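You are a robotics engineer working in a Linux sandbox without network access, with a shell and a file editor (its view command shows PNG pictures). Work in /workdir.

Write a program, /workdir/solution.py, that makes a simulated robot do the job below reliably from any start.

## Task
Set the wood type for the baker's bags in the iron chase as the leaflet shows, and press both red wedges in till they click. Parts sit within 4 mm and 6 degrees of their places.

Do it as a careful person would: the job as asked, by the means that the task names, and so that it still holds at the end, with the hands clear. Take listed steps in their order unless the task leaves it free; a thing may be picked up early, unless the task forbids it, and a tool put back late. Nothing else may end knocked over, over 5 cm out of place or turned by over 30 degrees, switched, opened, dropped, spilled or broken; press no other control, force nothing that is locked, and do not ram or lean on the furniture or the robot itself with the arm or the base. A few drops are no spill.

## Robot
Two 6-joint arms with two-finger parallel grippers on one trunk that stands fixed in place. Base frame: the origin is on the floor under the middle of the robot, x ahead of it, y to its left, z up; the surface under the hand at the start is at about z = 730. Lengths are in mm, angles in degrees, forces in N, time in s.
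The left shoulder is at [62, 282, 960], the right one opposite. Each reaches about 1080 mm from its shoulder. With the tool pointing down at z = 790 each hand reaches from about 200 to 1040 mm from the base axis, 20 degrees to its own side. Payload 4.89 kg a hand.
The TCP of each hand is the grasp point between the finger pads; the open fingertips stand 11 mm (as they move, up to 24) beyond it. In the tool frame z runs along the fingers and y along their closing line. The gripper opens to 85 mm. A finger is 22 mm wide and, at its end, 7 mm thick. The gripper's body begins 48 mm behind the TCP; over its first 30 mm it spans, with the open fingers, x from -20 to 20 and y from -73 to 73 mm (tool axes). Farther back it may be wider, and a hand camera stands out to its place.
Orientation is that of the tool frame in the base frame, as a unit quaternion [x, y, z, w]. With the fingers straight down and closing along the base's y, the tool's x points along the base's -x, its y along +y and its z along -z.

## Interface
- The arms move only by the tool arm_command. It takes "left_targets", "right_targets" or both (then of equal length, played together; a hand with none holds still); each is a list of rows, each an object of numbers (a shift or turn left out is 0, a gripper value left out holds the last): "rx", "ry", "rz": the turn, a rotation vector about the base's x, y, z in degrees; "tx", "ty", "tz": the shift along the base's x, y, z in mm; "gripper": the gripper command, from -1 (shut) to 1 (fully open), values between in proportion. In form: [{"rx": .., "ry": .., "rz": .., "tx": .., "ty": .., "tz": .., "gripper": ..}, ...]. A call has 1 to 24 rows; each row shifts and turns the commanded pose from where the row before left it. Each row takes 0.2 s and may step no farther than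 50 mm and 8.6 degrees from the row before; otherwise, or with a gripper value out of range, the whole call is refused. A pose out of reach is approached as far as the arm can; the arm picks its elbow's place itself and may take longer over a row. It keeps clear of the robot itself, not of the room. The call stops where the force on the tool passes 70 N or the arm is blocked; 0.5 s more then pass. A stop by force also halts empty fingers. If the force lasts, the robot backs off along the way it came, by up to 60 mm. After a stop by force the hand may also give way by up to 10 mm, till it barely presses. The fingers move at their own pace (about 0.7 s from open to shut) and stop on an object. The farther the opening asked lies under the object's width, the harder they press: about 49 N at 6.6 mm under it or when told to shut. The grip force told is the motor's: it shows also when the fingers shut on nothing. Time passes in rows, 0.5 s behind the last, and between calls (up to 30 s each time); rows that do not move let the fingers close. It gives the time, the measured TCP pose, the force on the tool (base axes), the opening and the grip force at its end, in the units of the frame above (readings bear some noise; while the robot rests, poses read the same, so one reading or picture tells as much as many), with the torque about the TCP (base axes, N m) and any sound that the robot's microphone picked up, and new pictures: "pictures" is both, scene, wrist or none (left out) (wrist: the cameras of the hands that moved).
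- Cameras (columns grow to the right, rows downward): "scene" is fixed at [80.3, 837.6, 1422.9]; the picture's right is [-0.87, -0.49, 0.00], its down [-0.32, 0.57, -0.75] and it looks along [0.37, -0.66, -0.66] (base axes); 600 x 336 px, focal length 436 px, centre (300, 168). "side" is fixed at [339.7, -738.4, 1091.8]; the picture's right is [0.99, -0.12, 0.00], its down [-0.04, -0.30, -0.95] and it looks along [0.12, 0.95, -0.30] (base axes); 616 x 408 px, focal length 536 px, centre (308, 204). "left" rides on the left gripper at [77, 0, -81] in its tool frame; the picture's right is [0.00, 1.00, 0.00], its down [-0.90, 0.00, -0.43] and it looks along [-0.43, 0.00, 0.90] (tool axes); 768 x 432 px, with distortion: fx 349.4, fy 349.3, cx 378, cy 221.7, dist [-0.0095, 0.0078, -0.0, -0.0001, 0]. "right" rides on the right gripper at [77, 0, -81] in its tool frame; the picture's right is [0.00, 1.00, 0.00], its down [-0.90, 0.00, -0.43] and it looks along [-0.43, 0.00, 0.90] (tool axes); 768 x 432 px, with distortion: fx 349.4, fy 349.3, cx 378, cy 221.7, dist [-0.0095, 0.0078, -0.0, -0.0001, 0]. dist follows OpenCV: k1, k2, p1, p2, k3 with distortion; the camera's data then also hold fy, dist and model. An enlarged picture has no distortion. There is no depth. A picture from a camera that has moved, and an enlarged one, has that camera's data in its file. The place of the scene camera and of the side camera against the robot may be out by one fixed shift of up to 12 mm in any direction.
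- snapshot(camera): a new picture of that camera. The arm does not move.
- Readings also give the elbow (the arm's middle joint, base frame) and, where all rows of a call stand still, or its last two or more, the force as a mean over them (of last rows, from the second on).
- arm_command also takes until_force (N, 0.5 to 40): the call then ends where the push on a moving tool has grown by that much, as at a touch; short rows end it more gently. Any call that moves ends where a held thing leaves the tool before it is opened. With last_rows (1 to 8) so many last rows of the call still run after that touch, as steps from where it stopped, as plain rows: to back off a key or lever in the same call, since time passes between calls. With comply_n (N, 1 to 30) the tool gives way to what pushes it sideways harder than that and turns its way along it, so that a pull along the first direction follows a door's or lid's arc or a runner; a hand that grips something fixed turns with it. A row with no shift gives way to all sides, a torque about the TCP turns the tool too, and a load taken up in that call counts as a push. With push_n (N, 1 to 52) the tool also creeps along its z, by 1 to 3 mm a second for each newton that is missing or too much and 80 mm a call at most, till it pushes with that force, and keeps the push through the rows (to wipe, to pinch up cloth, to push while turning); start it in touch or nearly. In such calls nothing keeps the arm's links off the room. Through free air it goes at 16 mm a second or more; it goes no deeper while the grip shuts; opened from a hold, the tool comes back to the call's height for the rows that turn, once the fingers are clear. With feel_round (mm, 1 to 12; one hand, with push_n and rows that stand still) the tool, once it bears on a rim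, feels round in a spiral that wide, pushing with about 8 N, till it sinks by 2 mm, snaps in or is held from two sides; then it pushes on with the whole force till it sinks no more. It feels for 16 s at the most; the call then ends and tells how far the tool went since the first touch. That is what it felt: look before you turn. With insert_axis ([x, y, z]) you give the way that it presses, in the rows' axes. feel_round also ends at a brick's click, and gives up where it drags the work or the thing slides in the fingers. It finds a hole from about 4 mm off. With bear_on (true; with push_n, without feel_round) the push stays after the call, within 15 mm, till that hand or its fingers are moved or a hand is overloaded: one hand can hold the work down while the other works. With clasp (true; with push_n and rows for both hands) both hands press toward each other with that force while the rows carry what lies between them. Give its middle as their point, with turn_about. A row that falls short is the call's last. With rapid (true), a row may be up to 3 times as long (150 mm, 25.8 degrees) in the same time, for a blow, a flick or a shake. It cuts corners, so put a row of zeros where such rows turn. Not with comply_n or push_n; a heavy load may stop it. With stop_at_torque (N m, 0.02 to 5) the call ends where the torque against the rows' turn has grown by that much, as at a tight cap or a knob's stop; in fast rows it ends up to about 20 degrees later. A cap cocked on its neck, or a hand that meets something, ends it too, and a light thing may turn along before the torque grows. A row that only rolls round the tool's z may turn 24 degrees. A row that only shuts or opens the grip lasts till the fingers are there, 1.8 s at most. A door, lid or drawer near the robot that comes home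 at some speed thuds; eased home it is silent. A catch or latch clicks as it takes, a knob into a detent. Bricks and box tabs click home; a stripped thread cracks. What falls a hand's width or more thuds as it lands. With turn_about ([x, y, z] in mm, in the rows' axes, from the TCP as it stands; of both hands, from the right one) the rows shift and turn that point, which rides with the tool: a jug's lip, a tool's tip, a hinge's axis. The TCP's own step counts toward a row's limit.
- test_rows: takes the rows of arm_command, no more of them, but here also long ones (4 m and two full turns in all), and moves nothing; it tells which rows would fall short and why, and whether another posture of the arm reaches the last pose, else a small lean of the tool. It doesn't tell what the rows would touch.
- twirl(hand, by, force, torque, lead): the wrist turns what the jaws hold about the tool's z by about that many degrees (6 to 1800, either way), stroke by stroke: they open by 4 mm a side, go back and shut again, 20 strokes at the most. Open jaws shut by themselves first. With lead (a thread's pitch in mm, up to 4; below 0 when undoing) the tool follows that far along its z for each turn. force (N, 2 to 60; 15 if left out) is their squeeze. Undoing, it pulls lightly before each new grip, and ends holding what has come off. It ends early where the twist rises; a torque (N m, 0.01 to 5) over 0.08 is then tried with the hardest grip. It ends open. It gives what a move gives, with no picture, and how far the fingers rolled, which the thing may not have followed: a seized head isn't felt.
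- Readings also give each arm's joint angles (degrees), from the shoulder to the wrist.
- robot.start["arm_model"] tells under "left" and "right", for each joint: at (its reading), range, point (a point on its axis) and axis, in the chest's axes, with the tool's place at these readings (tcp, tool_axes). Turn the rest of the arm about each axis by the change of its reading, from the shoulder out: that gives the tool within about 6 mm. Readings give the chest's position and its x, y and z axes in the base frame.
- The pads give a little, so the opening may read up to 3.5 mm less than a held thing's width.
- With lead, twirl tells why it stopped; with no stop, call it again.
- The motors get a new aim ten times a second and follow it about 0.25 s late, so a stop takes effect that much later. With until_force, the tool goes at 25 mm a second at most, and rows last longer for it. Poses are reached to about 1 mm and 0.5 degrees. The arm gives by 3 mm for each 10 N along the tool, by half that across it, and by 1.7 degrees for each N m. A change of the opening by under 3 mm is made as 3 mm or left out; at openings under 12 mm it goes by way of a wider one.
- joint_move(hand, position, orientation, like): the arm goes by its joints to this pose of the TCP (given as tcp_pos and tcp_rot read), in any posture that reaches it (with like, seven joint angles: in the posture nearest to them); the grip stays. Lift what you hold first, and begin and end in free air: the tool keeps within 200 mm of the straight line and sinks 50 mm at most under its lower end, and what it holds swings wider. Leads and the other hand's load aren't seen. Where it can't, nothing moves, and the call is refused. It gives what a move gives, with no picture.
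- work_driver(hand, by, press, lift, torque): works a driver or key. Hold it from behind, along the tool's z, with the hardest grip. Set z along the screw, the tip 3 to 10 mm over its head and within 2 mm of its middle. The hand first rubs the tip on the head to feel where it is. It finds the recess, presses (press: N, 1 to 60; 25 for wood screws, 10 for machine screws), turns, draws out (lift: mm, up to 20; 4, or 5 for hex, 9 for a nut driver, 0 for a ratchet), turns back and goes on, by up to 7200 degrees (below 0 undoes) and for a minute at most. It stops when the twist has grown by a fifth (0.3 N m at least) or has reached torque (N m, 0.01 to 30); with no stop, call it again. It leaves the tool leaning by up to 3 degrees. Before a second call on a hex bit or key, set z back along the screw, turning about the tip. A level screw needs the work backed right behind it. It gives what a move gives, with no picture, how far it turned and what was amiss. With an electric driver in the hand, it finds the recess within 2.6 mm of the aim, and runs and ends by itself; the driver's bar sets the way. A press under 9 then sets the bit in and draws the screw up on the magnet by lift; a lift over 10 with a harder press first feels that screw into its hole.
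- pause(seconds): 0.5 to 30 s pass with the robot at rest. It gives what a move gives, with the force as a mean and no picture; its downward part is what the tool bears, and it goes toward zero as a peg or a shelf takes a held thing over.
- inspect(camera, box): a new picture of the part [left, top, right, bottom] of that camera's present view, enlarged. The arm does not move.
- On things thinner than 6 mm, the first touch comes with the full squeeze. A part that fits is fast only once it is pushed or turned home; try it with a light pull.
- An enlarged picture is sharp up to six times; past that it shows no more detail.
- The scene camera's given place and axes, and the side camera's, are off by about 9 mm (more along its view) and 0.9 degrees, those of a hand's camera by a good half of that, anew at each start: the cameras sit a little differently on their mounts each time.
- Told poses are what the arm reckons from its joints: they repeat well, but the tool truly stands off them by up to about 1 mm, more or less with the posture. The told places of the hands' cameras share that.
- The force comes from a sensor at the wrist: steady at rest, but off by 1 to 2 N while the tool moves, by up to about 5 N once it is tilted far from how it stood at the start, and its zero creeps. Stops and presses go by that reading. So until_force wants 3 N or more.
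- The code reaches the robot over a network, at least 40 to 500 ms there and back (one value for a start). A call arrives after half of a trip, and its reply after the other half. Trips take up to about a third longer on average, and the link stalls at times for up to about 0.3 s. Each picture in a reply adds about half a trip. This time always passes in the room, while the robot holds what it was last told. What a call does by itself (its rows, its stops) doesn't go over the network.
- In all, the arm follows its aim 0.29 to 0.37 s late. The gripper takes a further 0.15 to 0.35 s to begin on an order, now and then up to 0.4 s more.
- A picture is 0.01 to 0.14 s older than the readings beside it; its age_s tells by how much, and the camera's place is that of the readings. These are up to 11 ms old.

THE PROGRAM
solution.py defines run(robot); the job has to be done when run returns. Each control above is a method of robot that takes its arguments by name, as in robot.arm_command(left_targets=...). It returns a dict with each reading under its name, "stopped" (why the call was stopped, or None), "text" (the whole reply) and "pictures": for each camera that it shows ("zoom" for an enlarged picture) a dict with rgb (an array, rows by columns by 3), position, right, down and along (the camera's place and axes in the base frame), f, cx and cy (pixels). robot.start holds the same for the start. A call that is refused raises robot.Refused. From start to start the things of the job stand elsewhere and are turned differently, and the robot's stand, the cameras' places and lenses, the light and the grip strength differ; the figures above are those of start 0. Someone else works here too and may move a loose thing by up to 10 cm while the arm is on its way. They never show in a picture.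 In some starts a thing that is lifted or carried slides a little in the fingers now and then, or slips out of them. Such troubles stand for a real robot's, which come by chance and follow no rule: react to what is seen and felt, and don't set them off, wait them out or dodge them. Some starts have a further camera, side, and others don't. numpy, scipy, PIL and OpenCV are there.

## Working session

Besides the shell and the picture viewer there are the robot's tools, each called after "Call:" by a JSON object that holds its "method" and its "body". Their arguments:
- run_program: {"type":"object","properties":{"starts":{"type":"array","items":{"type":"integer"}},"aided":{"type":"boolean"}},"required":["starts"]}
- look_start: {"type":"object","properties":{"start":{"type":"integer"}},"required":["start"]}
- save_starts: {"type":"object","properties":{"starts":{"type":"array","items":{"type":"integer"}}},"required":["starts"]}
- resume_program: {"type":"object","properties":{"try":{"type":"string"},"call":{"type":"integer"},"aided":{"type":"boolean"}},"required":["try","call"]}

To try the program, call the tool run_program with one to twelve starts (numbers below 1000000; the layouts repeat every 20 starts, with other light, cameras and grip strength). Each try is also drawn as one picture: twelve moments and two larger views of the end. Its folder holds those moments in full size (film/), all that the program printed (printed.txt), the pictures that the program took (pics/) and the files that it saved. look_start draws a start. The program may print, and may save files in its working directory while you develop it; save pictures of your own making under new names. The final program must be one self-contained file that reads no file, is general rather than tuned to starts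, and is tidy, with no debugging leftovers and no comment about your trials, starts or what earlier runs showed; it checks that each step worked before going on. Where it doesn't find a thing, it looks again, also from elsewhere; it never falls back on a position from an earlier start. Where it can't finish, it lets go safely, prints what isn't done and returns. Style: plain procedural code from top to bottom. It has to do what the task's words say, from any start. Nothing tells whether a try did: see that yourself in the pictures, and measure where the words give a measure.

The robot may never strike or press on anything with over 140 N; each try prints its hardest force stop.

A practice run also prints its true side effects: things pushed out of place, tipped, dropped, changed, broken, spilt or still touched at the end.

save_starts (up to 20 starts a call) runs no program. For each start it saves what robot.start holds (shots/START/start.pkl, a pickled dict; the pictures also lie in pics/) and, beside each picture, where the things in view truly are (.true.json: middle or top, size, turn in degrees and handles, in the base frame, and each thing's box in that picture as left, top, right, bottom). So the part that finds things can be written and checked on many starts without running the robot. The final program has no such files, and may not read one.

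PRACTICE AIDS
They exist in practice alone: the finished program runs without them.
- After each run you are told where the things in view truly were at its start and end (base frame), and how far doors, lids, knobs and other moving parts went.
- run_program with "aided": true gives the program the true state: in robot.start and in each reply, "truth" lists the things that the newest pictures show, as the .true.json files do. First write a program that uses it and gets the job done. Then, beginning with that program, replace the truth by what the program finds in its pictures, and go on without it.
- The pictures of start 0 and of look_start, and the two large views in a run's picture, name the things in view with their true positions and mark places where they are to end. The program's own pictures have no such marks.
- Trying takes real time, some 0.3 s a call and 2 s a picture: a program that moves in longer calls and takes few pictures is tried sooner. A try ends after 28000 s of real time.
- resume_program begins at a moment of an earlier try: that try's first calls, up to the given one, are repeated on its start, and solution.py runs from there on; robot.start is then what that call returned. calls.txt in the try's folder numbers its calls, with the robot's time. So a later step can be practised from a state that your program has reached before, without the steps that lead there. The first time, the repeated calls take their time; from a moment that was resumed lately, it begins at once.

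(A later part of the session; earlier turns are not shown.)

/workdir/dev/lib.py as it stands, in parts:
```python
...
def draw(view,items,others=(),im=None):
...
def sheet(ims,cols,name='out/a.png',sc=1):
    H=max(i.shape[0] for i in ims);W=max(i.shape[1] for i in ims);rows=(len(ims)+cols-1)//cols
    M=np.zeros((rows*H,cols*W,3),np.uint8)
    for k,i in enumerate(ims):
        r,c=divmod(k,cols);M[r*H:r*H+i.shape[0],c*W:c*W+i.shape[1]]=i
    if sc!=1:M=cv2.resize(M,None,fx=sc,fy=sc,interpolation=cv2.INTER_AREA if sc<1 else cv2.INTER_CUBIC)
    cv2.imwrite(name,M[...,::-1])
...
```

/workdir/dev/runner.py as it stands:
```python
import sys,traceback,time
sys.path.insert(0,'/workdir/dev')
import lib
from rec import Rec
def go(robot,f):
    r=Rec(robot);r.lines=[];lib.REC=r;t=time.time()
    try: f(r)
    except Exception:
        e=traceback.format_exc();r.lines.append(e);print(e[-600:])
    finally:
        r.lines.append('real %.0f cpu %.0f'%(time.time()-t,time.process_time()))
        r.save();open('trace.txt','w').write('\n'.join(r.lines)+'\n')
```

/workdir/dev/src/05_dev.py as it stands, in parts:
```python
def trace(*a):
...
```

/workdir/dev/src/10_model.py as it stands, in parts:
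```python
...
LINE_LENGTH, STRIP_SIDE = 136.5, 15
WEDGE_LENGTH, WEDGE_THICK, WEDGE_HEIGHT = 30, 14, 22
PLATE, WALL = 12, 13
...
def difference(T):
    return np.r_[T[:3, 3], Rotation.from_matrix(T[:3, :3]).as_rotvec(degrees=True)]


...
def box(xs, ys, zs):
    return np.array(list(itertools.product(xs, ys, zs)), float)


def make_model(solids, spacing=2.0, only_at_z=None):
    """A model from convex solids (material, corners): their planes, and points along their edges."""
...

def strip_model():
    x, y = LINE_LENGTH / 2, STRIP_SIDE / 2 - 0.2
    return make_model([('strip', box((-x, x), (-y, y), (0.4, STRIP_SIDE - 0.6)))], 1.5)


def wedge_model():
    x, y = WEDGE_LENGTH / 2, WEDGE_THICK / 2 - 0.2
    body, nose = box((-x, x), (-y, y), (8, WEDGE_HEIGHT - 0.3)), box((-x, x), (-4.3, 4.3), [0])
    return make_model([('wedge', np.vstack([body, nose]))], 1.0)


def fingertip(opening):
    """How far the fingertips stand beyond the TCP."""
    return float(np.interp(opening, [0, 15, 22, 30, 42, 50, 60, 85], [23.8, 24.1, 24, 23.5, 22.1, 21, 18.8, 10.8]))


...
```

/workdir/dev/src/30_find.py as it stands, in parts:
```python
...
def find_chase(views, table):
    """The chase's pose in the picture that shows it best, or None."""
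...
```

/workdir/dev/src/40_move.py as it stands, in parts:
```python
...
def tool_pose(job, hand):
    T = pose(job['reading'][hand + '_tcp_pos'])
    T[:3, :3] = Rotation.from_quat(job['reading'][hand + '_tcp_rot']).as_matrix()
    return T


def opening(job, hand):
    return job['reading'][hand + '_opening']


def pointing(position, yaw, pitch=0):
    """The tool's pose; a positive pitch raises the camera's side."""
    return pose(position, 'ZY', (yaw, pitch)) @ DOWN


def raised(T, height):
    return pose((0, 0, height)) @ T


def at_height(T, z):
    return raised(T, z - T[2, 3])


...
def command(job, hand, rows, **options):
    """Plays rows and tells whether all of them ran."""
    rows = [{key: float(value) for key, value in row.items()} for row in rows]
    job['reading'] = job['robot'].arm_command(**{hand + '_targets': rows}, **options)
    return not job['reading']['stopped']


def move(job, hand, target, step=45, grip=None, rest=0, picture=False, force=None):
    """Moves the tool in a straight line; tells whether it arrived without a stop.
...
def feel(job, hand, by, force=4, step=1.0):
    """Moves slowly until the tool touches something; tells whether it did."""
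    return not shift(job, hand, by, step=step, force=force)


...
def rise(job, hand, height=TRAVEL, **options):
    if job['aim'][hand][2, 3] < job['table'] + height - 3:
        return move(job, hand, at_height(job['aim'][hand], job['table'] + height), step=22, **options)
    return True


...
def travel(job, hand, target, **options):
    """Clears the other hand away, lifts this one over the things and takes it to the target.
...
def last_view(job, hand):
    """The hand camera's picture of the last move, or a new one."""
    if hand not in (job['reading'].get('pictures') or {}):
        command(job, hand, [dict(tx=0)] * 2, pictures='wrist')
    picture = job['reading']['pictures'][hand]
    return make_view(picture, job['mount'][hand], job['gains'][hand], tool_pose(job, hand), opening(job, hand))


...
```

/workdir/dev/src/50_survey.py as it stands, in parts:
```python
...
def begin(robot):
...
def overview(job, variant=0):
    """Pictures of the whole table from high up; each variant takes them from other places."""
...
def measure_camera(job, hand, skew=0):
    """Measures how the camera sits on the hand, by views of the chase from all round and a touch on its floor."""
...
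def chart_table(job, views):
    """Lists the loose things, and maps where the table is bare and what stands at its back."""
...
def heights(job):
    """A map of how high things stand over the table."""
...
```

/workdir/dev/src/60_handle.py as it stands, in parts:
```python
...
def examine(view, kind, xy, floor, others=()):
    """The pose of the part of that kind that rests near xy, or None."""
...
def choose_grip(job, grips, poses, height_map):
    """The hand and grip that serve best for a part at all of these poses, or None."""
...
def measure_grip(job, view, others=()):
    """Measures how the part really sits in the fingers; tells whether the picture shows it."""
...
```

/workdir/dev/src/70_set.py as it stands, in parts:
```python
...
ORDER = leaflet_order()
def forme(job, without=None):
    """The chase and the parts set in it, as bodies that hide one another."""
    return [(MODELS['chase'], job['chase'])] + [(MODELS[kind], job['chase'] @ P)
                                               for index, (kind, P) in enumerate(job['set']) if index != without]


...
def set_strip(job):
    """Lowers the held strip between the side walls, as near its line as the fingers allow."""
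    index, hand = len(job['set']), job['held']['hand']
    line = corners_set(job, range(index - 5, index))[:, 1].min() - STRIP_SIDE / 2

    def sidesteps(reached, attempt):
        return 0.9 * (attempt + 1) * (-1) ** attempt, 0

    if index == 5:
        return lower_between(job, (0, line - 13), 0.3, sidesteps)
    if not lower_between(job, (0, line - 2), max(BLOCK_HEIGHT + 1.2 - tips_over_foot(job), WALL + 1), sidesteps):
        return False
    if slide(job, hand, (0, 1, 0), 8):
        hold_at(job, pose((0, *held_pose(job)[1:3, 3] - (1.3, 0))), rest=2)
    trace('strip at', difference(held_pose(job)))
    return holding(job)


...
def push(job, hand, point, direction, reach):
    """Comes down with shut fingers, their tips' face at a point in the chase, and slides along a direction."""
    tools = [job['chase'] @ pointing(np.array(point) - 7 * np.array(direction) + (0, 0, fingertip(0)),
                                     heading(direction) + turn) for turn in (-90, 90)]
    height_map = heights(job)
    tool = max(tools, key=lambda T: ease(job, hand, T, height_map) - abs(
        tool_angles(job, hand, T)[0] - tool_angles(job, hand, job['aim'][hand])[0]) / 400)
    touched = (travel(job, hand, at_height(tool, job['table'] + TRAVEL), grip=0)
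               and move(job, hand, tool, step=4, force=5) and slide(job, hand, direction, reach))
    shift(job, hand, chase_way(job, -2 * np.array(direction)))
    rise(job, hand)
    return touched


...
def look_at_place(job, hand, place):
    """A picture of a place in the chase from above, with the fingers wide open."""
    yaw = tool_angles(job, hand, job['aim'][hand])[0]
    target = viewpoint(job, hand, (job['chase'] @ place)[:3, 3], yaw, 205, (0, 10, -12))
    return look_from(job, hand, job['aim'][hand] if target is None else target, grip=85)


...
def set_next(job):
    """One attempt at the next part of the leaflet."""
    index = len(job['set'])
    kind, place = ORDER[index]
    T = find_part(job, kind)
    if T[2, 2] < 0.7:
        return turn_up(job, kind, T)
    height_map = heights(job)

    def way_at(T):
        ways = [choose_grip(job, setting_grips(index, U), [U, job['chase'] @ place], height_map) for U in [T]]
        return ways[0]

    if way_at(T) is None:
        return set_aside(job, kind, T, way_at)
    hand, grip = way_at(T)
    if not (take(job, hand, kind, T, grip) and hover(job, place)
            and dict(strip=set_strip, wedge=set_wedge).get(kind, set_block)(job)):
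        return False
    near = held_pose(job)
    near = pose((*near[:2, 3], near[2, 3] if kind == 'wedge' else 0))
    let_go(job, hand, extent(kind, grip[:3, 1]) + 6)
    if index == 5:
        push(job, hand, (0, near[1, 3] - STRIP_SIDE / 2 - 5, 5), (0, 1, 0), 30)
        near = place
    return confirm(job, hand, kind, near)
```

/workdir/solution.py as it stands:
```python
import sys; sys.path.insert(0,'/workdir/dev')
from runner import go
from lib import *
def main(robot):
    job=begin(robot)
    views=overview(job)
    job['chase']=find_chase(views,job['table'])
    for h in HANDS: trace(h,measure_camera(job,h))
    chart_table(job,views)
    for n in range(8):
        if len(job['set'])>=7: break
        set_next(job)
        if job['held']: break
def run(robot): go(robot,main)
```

```bash
cd /workdir; cat runs/009_start0/trace.txt; ls runs/009_start0/pics/*.png | tail -32 | xargs -n1 basename | tr '\n' ' '
```

```text
[16] camera left [  -1.3   -38.3  -109.96    0.16    0.02   -0.42] chase [554.02 117.31 742.1    0.     0.   -79.13] misfit 0.16 5
[16] left True
[28] camera right [  -0.26  -32.77 -104.62   -0.1     0.07   -0.17] chase [553.42 117.87 741.6    0.     0.   -79.43] misfit 0.16 5
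[28] right True
[31] examine F read F 0.93 0.98 [ 616.43  383.87  730.1     0.      0.   -173.55]
[33] take F left 0.98 [-0.24  0.06  0.01 -0.    0.    0.02]
[36] gripped 42.20 48.60 [0.34 0.3  0.41 0.22 0.24 0.39]
[39] in hand 0.89 [-0.75  0.05  0.01  0.    0.81  0.01]
[39] chase 0.97 [0.84 0.33 0.49 0.   0.   0.28]
[39] set 
[41] lower [54.1 39. ] 1.63 -> [54.29 38.88  1.7   0.16 -0.1  -0.13] None
[42] slide (0, 1, 0) True [54.73 41.64 36.4 ] [-0.7, -0.4, 0.3]
[44] slide (1, 0, 0) True [56.22 40.94 36.6 ] [-0.6, 0.5, 0.0]
[48] chase 0.84 [ 0.21 -0.33 -0.03 -0.   -0.01  0.08]
[48] set 
[48] confirm F 1.00 [ 1.04 -0.65  0.23  0.05 -0.39  0.58]
[49] examine R read R 0.95 0.95 [ 710.03  299.8   730.11    0.     -0.   -123.52]
[51] take R left 0.96 [ 0.36 -0.42  0.    0.   -0.   -0.16]
[54] gripped 42.20 48.60 [0.31 0.53 0.21 0.15 0.21 0.12]
[57] in hand 0.89 [ 0.97 -0.02  0.28 -0.   -1.33  0.02]
[57] chase 0.86 [ 0.01  0.02  0.05 -0.    0.   -0.05]
[57] set F(1.0 -0.7 0.6)
[59] lower [27.08 39.  ] 1.98 -> [26.88 40.09  2.26 -0.04 -0.02 -0.07] None
[60] slide (0, 1, 0) True [27.15 41.98 36.9 ] [-1.4, -0.4, -0.3]
[62] slide (1, 0, 0) True [30.59 41.32 37.  ] [-0.6, 1.1, -0.2]
[66] chase 0.80 [-0.02 -0.    0.04 -0.   -0.    0.05]
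[66] set F(1.4 -0.4 0.5)
[66] confirm R 0.88 [ 0.95 -0.65  0.5   0.06 -1.04  0.84]
[69] examine E read E 0.96 0.95 [ 438.65 -212.27  729.61    0.     -0.    -73.69]
[71] take E right 1.00 [ 0.57 -0.55  0.02 -0.   -0.   -0.03]
[74] gripped 42.20 48.40 [ 0.1  -0.06 -0.67 -0.    0.    0.02]
[77] in hand 0.95 [-0.07 -0.04 -1.97  0.   -1.87  0.  ]
[77] chase 0.94 [-0.89 -0.28 -0.47 -0.    0.   -0.35]
[77] set F(1.4 -0.4 0.4) R(0.9 -0.7 0.8)
[79] lower [ 0.14 39.  ] 0.80 -> [ 0.48 38.95  1.46 -0.05  0.17  0.21] None
[80] slide (0, 1, 0) True [ 1.79 42.4  38.4 ] [-0.9, 0.1, -0.5]
[82] slide (1, 0, 0) True [ 5.21 41.65 38.8 ] [-1.1, 1.2, -0.1]
[86] chase 0.93 [ 0.1   0.18  0.06 -0.    0.    0.03]
[86] set F(1.7 -0.6 0.2) R(1.7 -0.9 0.4)
[86] confirm E 0.99 [ 1.56 -0.47  0.8   0.23 -1.86  0.3 ]
[87] examine S read S 0.97 0.99 [ 662.44 -120.49  729.61    0.     -0.    -90.21]
[91] take S left 0.99 [ 1.75 -0.11  0.01 -0.   -0.    0.32]
[94] gripped 42.20 49.40 [-0.87  0.57 -0.18  0.   -0.16 -0.05]
[97] in hand 0.85 [-0.9  -0.01  0.39 -0.   -1.12  0.01]
[97] chase 0.87 [ 0.96  0.66  0.5  -0.    0.    0.29]
[97] set F(1.3 -0.4 -0.1) R(1.3 -0.8 0.4) E(1.6 -0.5 0.3)
[99] lower [-25.55  39.  ] 2.09 -> [-24.68  39.66   1.91   0.18  -0.08   0.23] None
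[100] slide (0, 1, 0) True [-23.23  41.82  36.3 ] [-1.1, -0.4, 0.1]
[102] slide (1, 0, 0) True [-20.67  41.33  36.4 ] [-0.4, 2.2, 0.1]
[106] chase 0.88 [-0.07  0.1  -0.01 -0.    0.    0.  ]
[106] set F(1.0 -0.7 -0.1) R(1.0 -1.1 0.5) E(1.0 -0.8 0.4)
[106] confirm S 0.84 [ 0.82 -0.8  -0.04 -0.04 -0.69  0.64]
[109] examine H read H 0.96 0.97 [ 609.83 -262.81  729.61    0.     -0.    -45.01]
[111] take H right 0.94 [ 0.12 -0.43  0.02  0.   -0.   -0.01]
[114] gripped 42.20 48.80 [ 0.3   0.13 -0.07 -0.11  0.04  0.01]
[117] in hand 0.98 [ 0.23 -0.06  0.39  0.   -0.79 -0.  ]
[117] chase 0.97 [-0.54 -0.57 -0.48 -0.    0.   -0.26]
[117] set F(1.0 -0.7 -0.1) R(1.4 -1.0 0.2) E(1.4 -0.7 0.2) S(0.8 -0.8 0.6)
[119] lower [-53.38  39.  ] 2.01 -> [-53.59  39.12   1.39  -0.16   0.12  -0.09] None
[120] slide (0, 1, 0) True [-52.42  42.16  35.7 ] [-1.5, -0.2, -1.0]
[122] slide (1, 0, 0) True [-50.87  41.77  36.5 ] [-0.8, 1.5, 0.0]
[126] chase 0.97 [-0.44  0.11 -0.   -0.    0.01 -0.03]
[126] set F(1.5 -0.8 -0.0) R(1.5 -1.1 -0.1) E(1.6 -0.9 -0.2) S(1.6 -0.8 -0.4)
[126] confirm H 0.97 [ 1.39 -0.32  0.6   0.34 -0.66 -0.05]
[127] examine strip [(np.float64(0.96), 1), (np.float64(0.96), 1), (np.float64(0.96), 1), (np.float64(0.96), 1), (np.float64(0.96), 1), (np.float64(0.96), 1), (0.0, 1), (0.0, 1)] [ 322.26 -141.46  729.22    0.      0.     91.36]
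[131] take strip left 0.93 [ 0.44  0.18 -0.    0.   -0.    0.21]
[134] gripped 14.80 49.20 [ 0.77  0.29  0.01  0.25 -0.24  0.28]
[137] in hand 0.80 [-0.4  -0.17  0.82  0.    2.46  0.1 ]
[137] chase 0.92 [ 0.27  0.01  0.51 -0.    0.    0.26]
[137] set F(1.5 -0.8 -0.0) R(1.5 -1.1 -0.1) E(1.6 -0.5 -0.3) S(1.7 -0.6 -0.4) H(1.4 -0.2 -0.2)
[139] lower [ 0.   -0.64] 0.30 -> [-0.29 -0.28  1.83 -0.12  0.28 -0.07] stopped in row 20 (left hand): the force on the tool changed by as much as was asked; the commanded pose now lies on the row's line, as far along as the tool got
[145] slide (0, 1, 0) True [ 0.76 -4.96 30.1 ] [-1.0, 0.2, 0.1]
[148] chase 0.97 [ 0.15  0.59 -0.05 -0.    0.   -0.01]
[148] set F(1.4 0.2 0.0) R(1.4 0.1 0.3) E(1.4 0.1 -0.0) S(1.3 0.1 -0.1) H(1.2 0.2 -0.1)
[148] confirm strip 0.97 [ 0.42 -0.12  0.02 -0.43  0.63 -0.07]
[149] examine B read B 0.95 0.99 [670.96 525.32 730.1    0.    -0.     8.41]
[151] take B left 1.00 [-0.01 -0.31  0.01  0.   -0.    0.14]
[154] gripped 42.20 48.60 [-0.44  0.23 -0.49 -0.1  -0.24 -0.39]
[157] in hand 0.89 [-0.3  -0.01 -0.29 -0.01 -0.97  0.04]
[157] chase 0.98 [-0.26 -0.87  0.02 -0.   -0.   -0.05]
[157] set F(1.3 0.3 0.3) R(1.3 0.3 0.1) E(1.3 0.3 0.1) S(1.1 0.2 -0.3) H(1.2 0.2 -0.1) s(0.4 0.4 -0.1)
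[159] lower [ 53.35 -17.5 ] 3.37 -> [ 53.88 -17.42   4.02  -0.02  -0.24  -0.23] None
[160] slide (0, 1, 0) True [ 54.64 -14.75  39.4 ] [-1.8, 0.3, 0.0]
[162] slide (1, 0, 0) True [ 57.09 -15.22  39.4 ] [-1.0, 1.0, -0.5]
[166] chase 0.98 [-0.07 -0.16 -0.    0.    0.    0.09]
[166] set F(1.4 0.1 0.2) R(1.4 0.1 0.0) E(1.3 0.1 -0.1) S(1.2 0.1 -0.4) H(1.2 0.1 -0.0) s(0.4 0.4 -0.1)
[166] confirm B 0.89 [ 1.13 -0.4   0.51  0.06 -1.17  0.14]
real 278 cpu 22
028_right.png 032_right.png 033_right.png 035_right.png 045_left.png 048_left.png 056_left.png 067_left.png 068_left.png 071_left.png 079_left.png 090_left.png 093_right.png 096_right.png 103_right.png 113_right.png 115_right.png 120_left.png 127_left.png 137_left.png 140_right.png 143_right.png 149_right.png 159_right.png 161_right.png 165_left.png 172_left.png 184_left.png 186_left.png 188_left.png 195_left.png 204_left.png 
```

View /workdir/runs/009_start0/film.png

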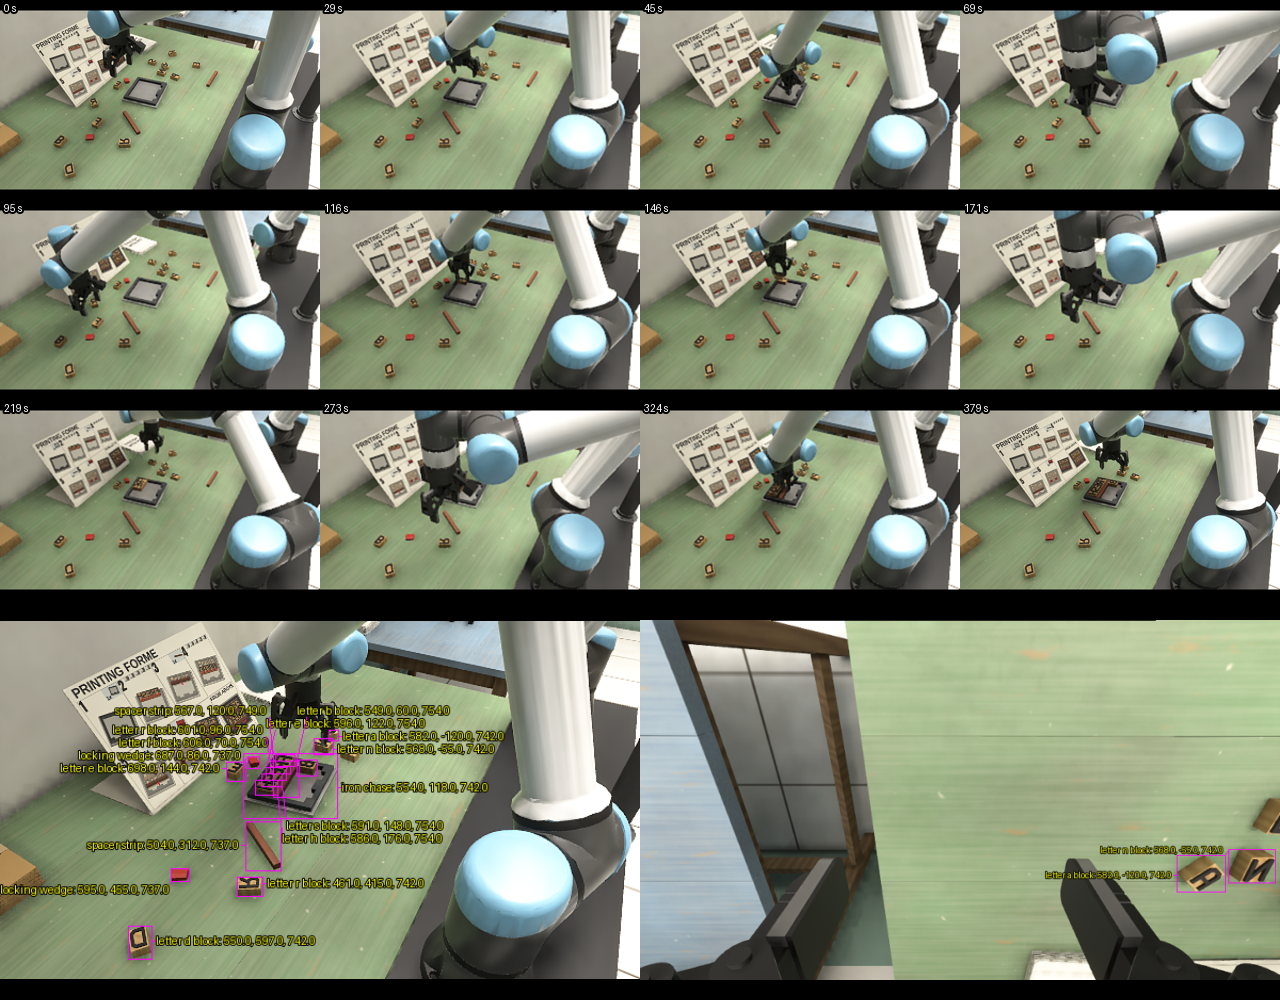

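```bash
cd /workdir; cat > dev/rec.py <<'E'
import pickle,time,copy,sys
class Rec:
    """records replies (without pixels) and the job's state before each call"""
    def __init__(s,robot):
        s.robot=robot;s.start=robot.start;s.Refused=robot.Refused;s.log=[('start',{},s.strip(robot.start),None)]
    def strip(s,r):
        r=dict(r)
        if r.get('pictures'): r['pictures']={k:{a:b for a,b in p.items() if a!='rgb'} for k,p in r['pictures'].items()}
        return r
    def state(s):
        f=sys._getframe(2)
        while f and 'job' not in f.f_locals: f=f.f_back
        if not f: return None
        j=f.f_locals['job']
        return {k:(v if k in('top','tall') else copy.deepcopy(v)) for k,v in j.items() if k not in('robot','reading')}
    def __getattr__(s,name):
        f=getattr(s.robot,name)
        def call(**kw):
            st=s.state();r=f(**kw);s.log.append((name,kw,s.strip(r),st));return r
        return call
    def save(s): pickle.dump(s.log,open('rec.pkl','wb'))
E
cat >> dev/lib.py <<'E'
class Stop(Exception): pass
def load(run):
    d=glob.glob(f'/workdir/runs/{run}*')[0];L=pickle.load(open(d+'/rec.pkl','rb'))
    fs={h:sorted(glob.glob(d+f'/pics/*_{h}.png'),key=lambda f:int(os.path.basename(f).split('_')[0])) for h in('left','right','scene','side','zoom')}
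    for e in L:
        for h,p in (e[2].get('pictures') or {}).items():
            if fs[h]: p['file']=fs[h].pop(0)
    return L
def pixels(r):
    for p in (r.get('pictures') or {}).values():
        if 'file' in p and 'rgb' not in p: p['rgb']=cv2.imread(p['file'])[...,::-1].copy()
    return r
class Fake:
    def __init__(s,L,until=None): s.L=L;s.i=0;s.start=pixels(L[0][2]);s.until=until or len(L)-1;s.Refused=Stop
    def __getattr__(s,name):
        def call(**kw):
            if s.i>=s.until: raise Stop
            s.i+=1;return pixels(s.L[s.i][2])
        return call
def job_at(L,call,robot=None,before=True):
    """the job as it was before that call (with that call's reply as the reading)"""
    j=dict(L[call if before else call+1][3]);j['robot']=robot or Fake(L);j['reading']=pixels(L[call][2]);return j
def view_at(L,call):
    j=job_at(L,call);h=[k for k in j['reading']['pictures']][0]
    return j,last_view(j,h)
E
cat > /tmp/a.py <<'E'
import sys; sys.path.insert(0,'/workdir/dev')
from lib import *
import lib,io,contextlib
from rec import Rec
L=load('009');r=Rec(Fake(L));r.lines=[];lib.REC=r
src=open('/workdir/runs/009_start0/solution.py').read();ns={};exec(src,ns)
try: ns['main'](r)
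except Stop: pass
for e in r.log:
    for p in (e[2].get('pictures') or {}).values(): p.pop('file',None)
import os;os.chdir('/workdir/runs/009_start0');print(len(r.log),len(L),r.lines[-1]);r.save()
E
python3 /tmp/a.py; cat > /tmp/b.py <<'E'
import sys; sys.path.insert(0,'/workdir/dev')
from lib import *
L=load('009');ims=[]
for c in (137,77):
    j,v=view_at(L,c);h=j['held'];T=v['tool']@inv(h['grip'])
    ims.append(draw(v,[(h['kind'],T)],forme(j))[:,134:634])
    ims.append(np.uint8(np.clip(v['rgb'],0,255))[:,134:634])
sheet(ims,2,sc=1.5)
E
python3 /tmp/b.py
```

```text
167 167 [166] confirm B 0.89 [ 1.13 -0.4   0.51  0.06 -1.17  0.14]
```

View /workdir/out/a.png

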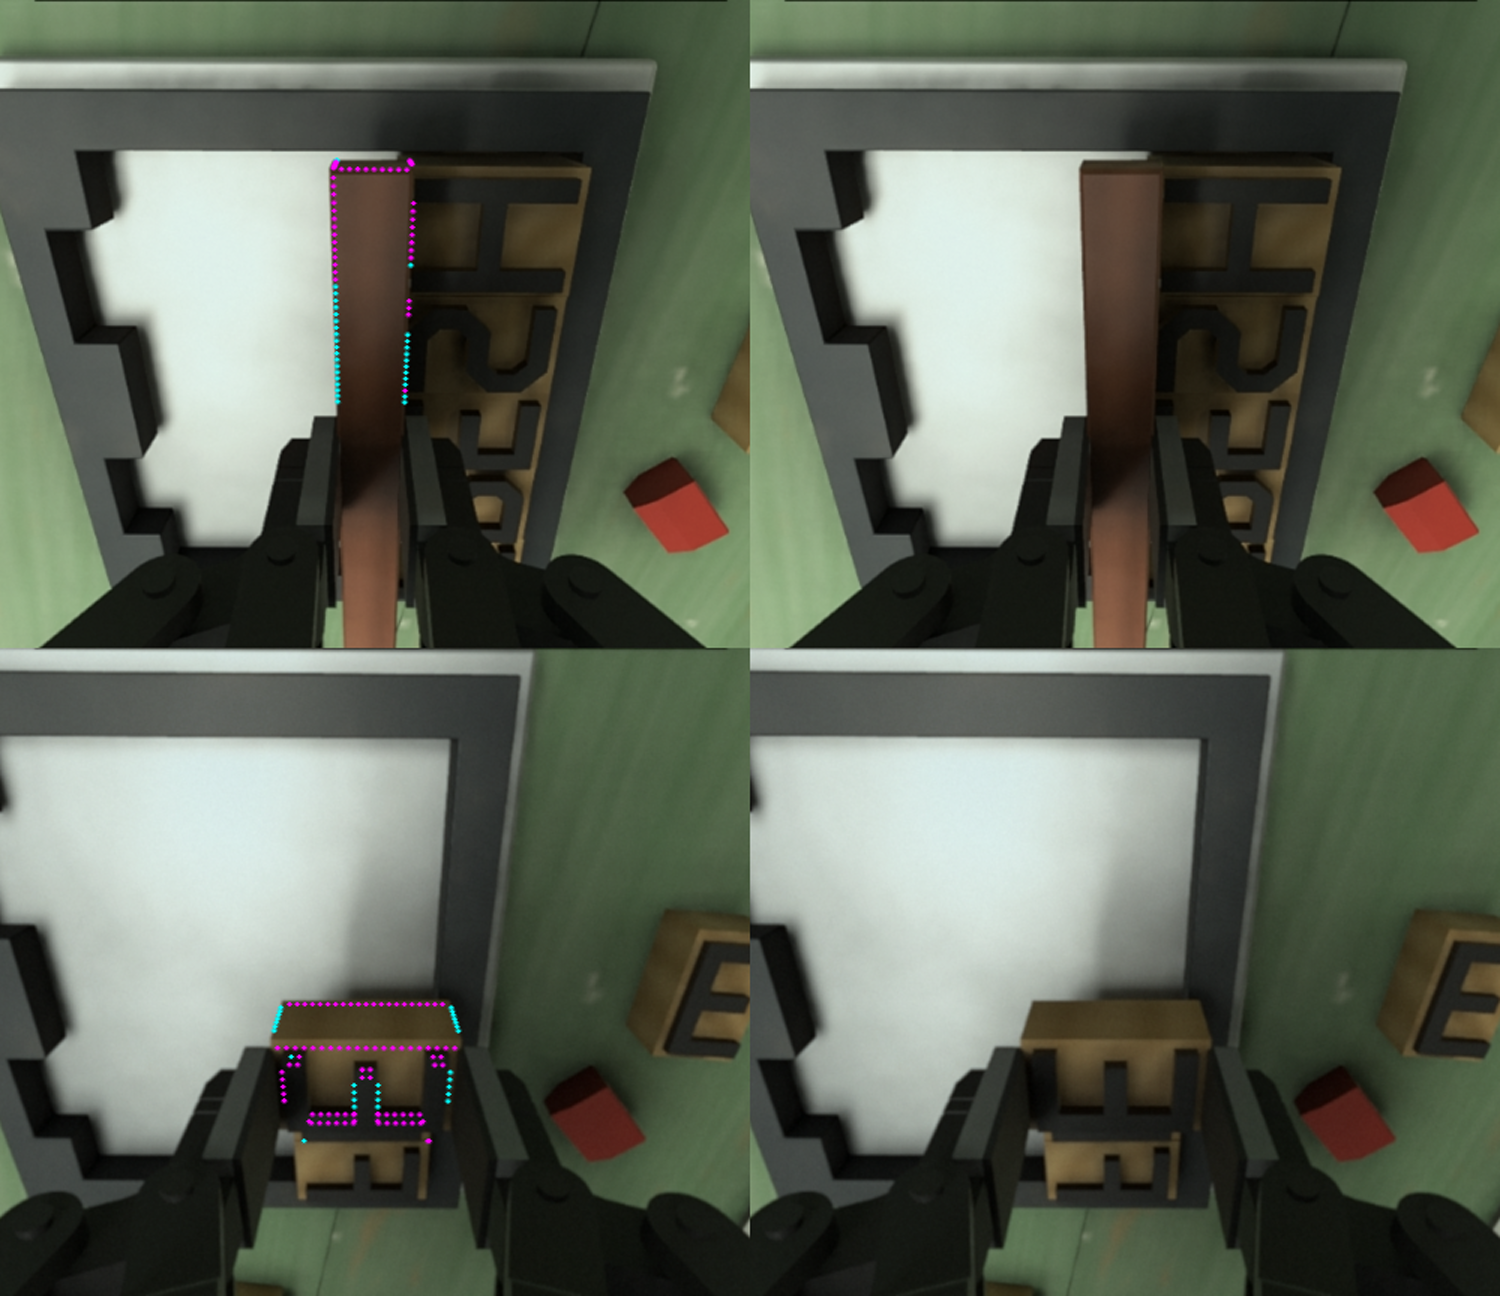

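```bash
cd /workdir; cat > /tmp/b.py <<'E'
import sys; sys.path.insert(0,'/workdir/dev')
from lib import *
L=load('009')
for c in range(138,149):
    j=job_at(L,c);print(c,len(L[c][1]['left_targets']),L[c][1]['left_targets'][0].get('gripper'),difference(inv(j['chase'])@tool_pose(j,'left')@DOWN),opening(j,'left'),j['reading']['left_ft_force'],j['reading']['left_ft_torque'],(j['reading']['stopped'] or '')[:30])
j,v=view_at(L,148)
im=np.uint8(np.clip(v['rgb'],0,255))
j,v=view_at(L,131)
im2=np.uint8(np.clip(v['rgb'],0,255))
j,v=view_at(L,137)
im3=np.uint8(np.clip(v['rgb']*1.6,0,255))
sheet([im[40:340,180:580],im2[40:340,180:580],cv2.resize(im3[85:160,330:430],None,fx=4,fy=4,interpolation=cv2.INTER_CUBIC),cv2.resize(im3[260:410,290:490],None,fx=2,fy=2,interpolation=cv2.INTER_CUBIC)],2,sc=1.7)
E
python3 /tmp/b.py
```

```text
138 4 None [-1.2  -0.31 57.8  -0.16 -2.51 -0.17] 14.8 [0.2, 0.4, -0.1] [-0.04, 0.03, 0.01] 
139 20 None [-0.95 -0.05 29.5  -0.13 -2.19 -0.17] 14.8 [0.0, 0.4, 0.0] [-0.05, -0.02, 0.01] stopped in row 20 (left hand):
140 1 -0.51528535013323 [-1.29 -1.31 29.9  -0.25 -2.58 -0.33] 20.5 [-3.3, -1.3, 0.6] [-0.05, -0.04, -0.04] 
141 3 None [-1.65 -0.02 41.3  -0.08 -2.6  -0.17] 20.5 [-0.5, 0.4, -0.6] [-0.07, -0.08, -0.01] 
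142 2 None [-1.65 -0.02 84.4   0.   -2.52 -0.17] 20.5 [-0.8, 0.2, -0.1] [-0.03, -0.11, 0.0] 
143 1 -1.0 [ -0.19 -19.44  84.1   -0.19  -0.31  -0.17] 0.0 [0.1, 0.2, 0.2] [-0.02, 0.02, 0.0] 
144 14 None [  0.22 -19.93  29.9    0.23  -0.1   -0.17] 0.0 [-0.6, -0.1, -0.3] [0.02, -0.09, 0.01] 
145 24 None [ 0.76 -4.96 30.1   0.23 -0.1  -0.17] 0.0 [-1.0, 0.2, 0.1] [-0.06, -0.07, 0.01] stopped in row 24 (left hand):
146 1 None [ 0.42 -7.24 29.8   0.23 -0.1  -0.17] 0.0 [-0.6, -0.1, 0.0] [0.01, -0.08, 0.01] 
147 3 None [ 1.01 -6.84 83.7   0.23 -0.1  -0.17] 0.0 [-0.3, -0.1, 0.1] [0.0, -0.05, 0.0] 
148 3 1.0 [-10.99  13.9  103.5   -0.41  -0.04  -0.17] 84.7 [-0.7, 0.2, 0.2] [-0.04, -0.11, 0.0] 
```

View /workdir/out/a.png

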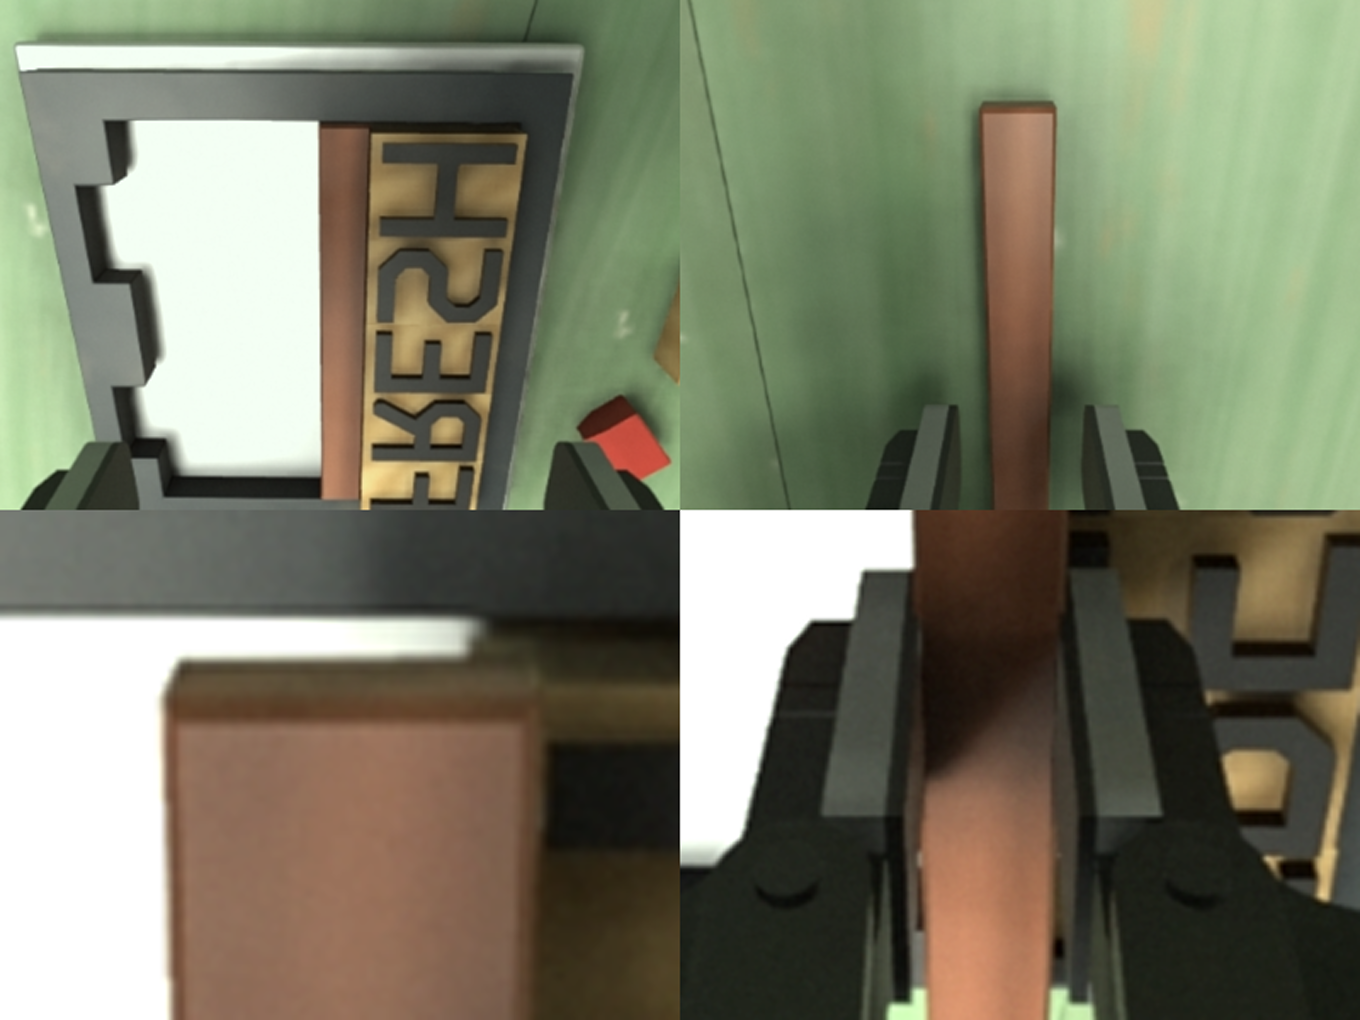

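```bash
cd /workdir; python3 - <<'E'
p='dev/src/10_model.py';s=open(p).read()
a=s.index('def strip_model');b=s.index('def wedge_model')
s=s[:a]+'''def strip_model():
    half = np.array([LINE_LENGTH, STRIP_SIDE, STRIP_SIDE]) / 2
    corners = np.vstack([box(*np.outer(half - 0.6 * (1 - axis), (-1, 1))) for axis in np.eye(3)])
    return make_model([('strip', corners + (0, 0, half[2]))], 1.5)


'''+s[b:]
open(p,'w').write(s)
p='dev/src/70_set.py';s=open(p).read()
s=s.replace("(0, line - 13), 0.3","(0, line - 19), 0.3")
s=s.replace("np.array(point) - 7 * np.array(direction)","np.array(point) - 14 * np.array(direction)")
s=s.replace("STRIP_SIDE / 2 - 5, 5), (0, 1, 0), 30)","STRIP_SIDE / 2 - 3, 7), (0, 1, 0), 38)")
s+='''

def press_wedge(job, index):
    place = ORDER[index][1]
    hand, grip = choose_grip(job, [pointing((0, 0, WEDGE_HEIGHT + fingertip(0)), yaw) for yaw in (90, 270)],
                             [job['chase'] @ place], heights(job))
    job['table'] = job['level'][hand]
    tool = at_height(job['chase'], job['table'] + PLATE) @ place @ grip
    travel(job, hand, at_height(tool, job['table'] + TRAVEL), grip=0)
    move(job, hand, raised(tool, 14), step=5, force=5)
    feel(job, hand, (0, 0, -16))
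    trace('touch', difference(inv(tool) @ tool_pose(job, hand)))
    for force in (10, 20, 30, 40, 50):
        command(job, hand, [dict(tx=0)] * 8, push_n=force)
        trace('press', force, difference(inv(tool) @ tool_pose(job, hand)), job['reading'][hand + '_ft_force'], job['reading']['stopped'], {k: v for k, v in job['reading'].items() if not k.startswith(('left', 'right', 'chest', 'text'))})
    job['aim'][hand] = tool_pose(job, hand)
    rise(job, hand)
'''
open(p,'w').write(s)
E
cat > /tmp/b.py <<'E'
import sys; sys.path.insert(0,'/workdir/dev')
from lib import *
L=load('009')
for c in (39,57,77,97,117,137,157):
    j,v=view_at(L,c);measure_grip(j,v,forme(j))
for c in (127,131):
    j,v=view_at(L,c);examine(v,'strip',(323,-142),j['table'])
E
python3 /tmp/b.py
cat > solution.py <<'E'
import sys; sys.path.insert(0,'/workdir/dev')
from runner import go
from lib import *
def main(robot):
    job=begin(robot)
    views=overview(job)
    job['chase']=find_chase(views,job['table'])
    for h in HANDS: trace(h,measure_camera(job,h))
    chart_table(job,views)
    for n in range(24):
        if len(job['set'])>=14: break
        set_next(job)
        if job['held']: return
    for i in (12,13): press_wedge(job,i)
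    look_at_place(job,'left',ORDER[11][1])
def run(robot): go(robot,main)
E
```

```text
in hand 0.89 [-0.75  0.05  0.01  0.    0.81  0.01]
in hand 0.89 [ 0.97 -0.02  0.28 -0.   -1.33  0.02]
in hand 0.95 [-0.07 -0.04 -1.97  0.   -1.87  0.  ]
in hand 0.85 [-0.9  -0.01  0.39 -0.   -1.12  0.01]
in hand 0.98 [ 0.23 -0.06  0.39  0.   -0.79 -0.  ]
in hand 0.95 [-0.05 -0.13  0.25  0.    0.48  0.07]
in hand 0.89 [-0.3  -0.01 -0.29 -0.01 -0.97  0.04]
examine strip [(np.float64(0.96), 1), (np.float64(0.96), 1), (np.float64(0.92), 1), (np.float64(0.96), 1), (np.float64(0.96), 1), (np.float64(0.96), 1), (0.0, 1), (0.0, 1)] [ 322.   -141.29  729.61    0.     -0.    -88.66]
examine strip [(np.float64(0.66), 1), (np.float64(0.66), 1), (np.float64(0.45), 1), (np.float64(0.45), 1), (np.float64(0.64), 1), (np.float64(0.64), 1), (0.0, 1), (0.0, 1)] [ 322.39 -141.85  730.09   -0.      0.     91.6 ]
```

Call:
{"method": "run_program", "body": {"starts": [0]}}

```text
start 0: the program ran to its end; ended at 869 s after 384 calls; force stops 0; side effects: pf wedge0 is still touched; picture: runs/010_start0/film.png
truly, at the start (base frame, mm): iron chase middle [554.0, 118.0, 742.0], turned -80.0 degrees; letter f block middle [616.0, 384.0, 742.0], turned -174.0 degrees; letter r block middle [710.0, 300.0, 742.0], turned -124.0 degrees; letter e block middle [439.0, -213.0, 742.0], turned -74.0 degrees; letter s block middle [663.0, -121.0, 742.0], turned -90.0 degrees; letter h block middle [610.0, -263.0, 742.0], turned 135.0 degrees; spacer strip middle [504.0, 312.0, 737.0], turned 150.0 degrees; letter b block middle [671.0, 525.0, 742.0], turned 8.0 degrees; letter r block middle [461.0, 415.0, 742.0], turned 122.0 degrees; letter e block middle [698.0, 144.0, 742.0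], turned -174.0 degrees; letter a block middle [582.0, -120.0, 742.0], turned 48.0 degrees; letter d block middle [550.0, 597.0, 742.0], turned -127.0 degrees; spacer strip middle [323.0, -142.0, 737.0], turned 91.0 degrees; locking wedge middle [595.0, 455.0, 737.0], turned 33.0 degrees; locking wedge middle [687.0, 86.0, 737.0], turned 140.0 degrees; letter n block middle [568.0, -55.0, 742.0], turned -88.0 degrees
truly, at the end (base frame, mm): iron chase middle [554.0, 118.0, 742.0], turned -80.0 degrees; letter f block middle [606.0, 70.0, 754.0], turned -80.0 degrees; letter r block middle [601.0, 96.0, 754.0], turned -80.0 degrees; letter e block middle [596.0, 122.0, 754.0], turned -80.0 degrees; letter s block middle [591.0, 148.0, 754.0], turned -80.0 degrees; letter h block middle [586.0, 177.0, 754.0], turned 100.0 degrees; spacer strip middle [510.0, 110.0, 749.0], turned -80.0 degrees; letter b block middle [550.0, 60.0, 754.0], turned -80.0 degrees; letter r block middle [545.0, 87.0, 754.0], turned -80.0 degrees; letter e block middle [540.0, 113.0, 754.0], turned -80.0 degrees; letter a block middle [535.0, 140.0, 754.0], turned -80.0 degrees; letter d block middle [530.0, 167.0, 754.0], turned -80.0 degrees; spacer strip middle [567.0, 120.0, 749.0], turned 100.0 degrees; locking wedge middle [491.0, 142.0, 781.0], turned 99.0 degrees; locking wedge middle [502.0, 73.0, 754.0], turned -79.0 degrees; letter p block middle [490.0, -55.0, 742.0], turned -94.0 degrees
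```

```bash
cd /workdir; sed 's/stopped in row \([0-9]*\) (\(left\|right\) hand): the force on the tool changed.*/TOUCH row \1/; s/np.float64//g' runs/010_start0/trace.txt | grep -v "] set \|] chase\|] gripped\|] take" | awk -F'[][]' '$2>=125' | cut -c1-200
```

```text
[125] slide (0, 1, 0) True [-52.35  41.66  36.4 ] [-1.1, -0.2, -0.4]
[127] slide (1, 0, 0) True [-50.09  41.18  37.2 ] [-0.5, 1.6, 0.3]
[131] confirm H 0.95 [ 0.96 -0.72  0.79  0.26 -0.68 -1.24]
[132] examine strip [((0.97), 1), ((0.97), 1), ((0.96), 1), ((0.72), 1), ((0.97), 1), ((0.97), 1), (0.0, 1), (0.0, 1)] [ 322.22 -141.8   729.61    0.     -0.    -89.61]
[142] in hand 0.90 [ 0.42  0.18 -0.54 -0.   -0.91 -0.07]
[144] lower [ 0.   -6.53] 0.30 -> [ 0.65 -6.44 -0.45 -0.03 -0.34  0.2 ] None
[151] slide (0, 1, 0) True [ 1.13 -4.89 30.4 ] [-0.7, -0.2, -0.2]
[154] confirm strip 1.00 [ 0.43  0.1   0.04 -0.07 -0.01 -0.04]
[155] examine B read B 0.95 0.99 [671.01 525.08 730.11  -0.    -0.     7.45]
[163] in hand 0.89 [-0.12 -0.01  0.23  0.   -1.42 -0.02]
[165] lower [ 53.35 -17.78] 3.99 -> [ 53.39 -17.06   4.25   0.14   0.2    0.19] None
[166] slide (0, 1, 0) True [ 54.54 -15.11  39.1 ] [-1.4, 0.1, -0.4]
[168] slide (1, 0, 0) True [ 57.69 -15.65  38.8 ] [0.0, 1.4, -0.2]
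[172] confirm B 0.88 [ 0.72 -0.45  0.54  0.04 -1.06  0.38]
[173] examine R read R 0.88 0.99 [461.6  414.47 730.1   -0.    -0.   121.38]
[182] in hand 0.88 [ 0.36  0.03 -0.39  0.   -1.48 -0.01]
[184] lower [ 25.33 -17.79] 3.36 -> [ 25.43 -18.43   3.41  -0.29  -0.07  -0.18] None
[185] slide (0, 1, 0) True [ 25.94 -14.73  38.9 ] [-1.6, -0.2, -0.6]
[187] slide (1, 0, 0) True [ 29.86 -15.51  39.1 ] [-0.4, 1.5, -0.3]
[191] confirm R 0.76 [ 0.95 -0.42  0.34  0.31 -1.57 -0.3 ]
[192] examine E read E 0.91 0.99 [ 697.77  143.74  730.11    0.     -0.   -174.26]
[200] in hand 0.87 [-0.55  0.08 -1.22  0.   -1.88 -0.02]
[202] lower [ -1.16 -17.67] 2.64 -> [ -1.3  -17.86   2.32   0.09  -0.01   0.18] None
[203] slide (0, 1, 0) True [  0.25 -14.92  38.4 ] [-0.9, 0.4, -0.5]
[205] slide (1, 0, 0) True [  4.23 -15.4   38.8 ] [-0.4, 1.9, -0.1]
[209] confirm E 0.83 [ 1.11 -0.43  0.84  0.2  -1.81 -0.66]
[212] examine A read A 0.96 0.98 [ 581.63 -119.63  729.61    0.     -0.     46.74]
[222] in hand 0.87 [-0.15  0.02  0.19  0.   -1.01 -0.01]
[224] lower [-28.14 -17.97] 3.86 -> [-28.06 -17.85   3.79  -0.17  -0.27   0.19] None
[225] slide (0, 1, 0) True [-27.25 -14.86  38.6 ] [-1.5, 0.0, -0.2]
[227] slide (1, 0, 0) True [-23.41 -14.92  38.7 ] [-1.0, 2.0, 0.0]
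[231] confirm A 0.89 [ 1.39  0.1   0.42  0.26 -1.08 -0.07]
[232] examine D read D 0.94 0.99 [ 550.78  597.31  730.11    0.      0.   -127.8 ]
[240] in hand 0.85 [-0.04  0.04 -2.    0.   -1.72 -0.01]
[242] lower [-54.24 -17.97] 1.81 -> [-53.96 -17.84   0.92  -0.     0.07   0.14] None
[243] slide (0, 1, 0) True [-52.93 -14.7   38.2 ] [-2.2, 0.0, 0.0]
[245] slide (1, 0, 0) True [-51.52 -15.35  38.2 ] [-1.2, 2.6, 0.5]
[249] confirm D 0.99 [ 1.14 -0.32  0.74 -0.01 -0.94 -0.46]
[250] examine strip [((0.61), 1), ((0.61), 1), ((0.07), 1), ((0.07), 1), ((0.57), 1), ((0.57), 1), (0.0, 1), (0.0, 1)] [504.22 312.22 730.1   -0.    -0.   -30.9 ]
[258] examine strip [((0.71), 1), ((0.71), 1), ((0.08), 1), ((0.08), 1), ((0.58), 1), ((0.58), 1), ((0.01), 1), (0.0, 1)] [504.81 312.47 730.1   -0.    -0.   149.05]
[267] in hand 0.91 [ 0.02  0.01 -0.1  -0.    0.05 -0.02]
[269] lower [  0.   -46.19] 14.10 -> [ -0.3  -46.67  13.9    0.23  -0.05   0.22] None
[270] slide (0, 1, 0) True [ -0.52 -43.55  47.9 ] [-1.6, -0.4, -0.2]
[271] strip at [ -0.16 -44.85  13.8   -0.25  -0.01  -0.42]
[275] confirm strip 0.52 [-0.54 -0.98  0.11 -0.17  0.19 -0.42]
[276] examine wedge [((0.91), 0), ((0.85), 0), ((0.93), 0), ((0.85), 0), ((0.48), 1), ((0.48), 1), ((0.24), -1), ((0.24), -1)] [680.23  76.67 736.9   37.63 104.31 104.31]
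[284] in hand 0.65 [ 0.   -0.64  0.73  0.92 -0.    0.  ]
[287] down [-0.63  0.04  0.61  0.01 -0.05 -0.15]
[293] examine wedge [((0.94), 0), ((0.77), 0), ((0.94), 0), ((0.74), 0), ((0.44), 1), ((0.44), 1), ((0.46), 1), ((0.46), 1)] [ 508.37 -142.13  736.4    83.89   38.52   38.52]
[302] LOST wedge [ 490.2 -104.1  826. ] stopped in row 10 (right hand): the held thing left the tool; the commanded pose is now the measured one
[304] examine wedge [((0.95), 0), ((0.5), 0), ((0.95), 0), ((0.59), 0), ((0.45), 1), ((0.45), 1), ((0.26), 0), ((0.29), 0)] [ 465.81 -185.38  736.41   78.41   52.6    52.6 ]
[311] LOST wedge [419.7  10.4 825.1] stopped in row 5 (right hand): the held thing left the tool; the commanded pose is now the measured one
[317] examine wedge [((0.73), 0), ((0.99), 0), ((0.76), 0), ((0.99), 0), ((0.32), 0), ((0.45), 0), ((0.67), 1), ((0.67), 1)] [476.17  -9.2  736.4   65.12 -75.4  -75.39]
[328] in hand 0.98 [ 0.    0.19 -1.67  3.38 -0.   -0.  ]
[331] down [-0.06 -0.45  0.7  -0.07  0.13 -0.05]
[336] examine wedge [((0.87), 1), ((0.87), 1), ((0.84), 1), ((0.84), 1), ((0.54), 0), ((0.45), -1), ((0.45), -1), ((0.58), 0)] [ 516.09 -149.51  729.6    -0.     -0.    170.23]
[344] in hand 0.65 [ 0.01 -1.08 -0.66 -3.03 -0.   -0.01]
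[346] lower [ 35.  -59.7] 7 -> [ 35.02 -59.06   6.34  -0.04  -0.02   0.03] None
[350] confirm wedge 0.89 [ 0.02  2.2   3.34  3.16 -0.01  0.31]
[353] examine wedge [((0.92), 0), ((0.83), 0), ((0.92), 0), ((0.39), 0), ((0.81), 0), ((0.63), 1), ((0.63), 1), ((0.48), 0)] [589.44 463.37 736.9   87.42  25.19  25.19]
[365] in hand 0.82 [ 0.   -0.82  0.   -0.5  -0.   -0.  ]
[368] down [-0.62 -0.38 -0.42  0.01 -0.02 -0.27]
[375] examine wedge [((1.0), 1), ((1.0), 1), ((0.17), 0), ((1.0), 1), ((1.0), 1), ((0.64), -1), ((0.64), -1), ((0.41), 0)] [ 515.19 -149.33  729.6    -0.      0.    -58.47]
[384] in hand 0.69 [-0.07 -1.76 -3.22 -2.2   0.   -0.  ]
```

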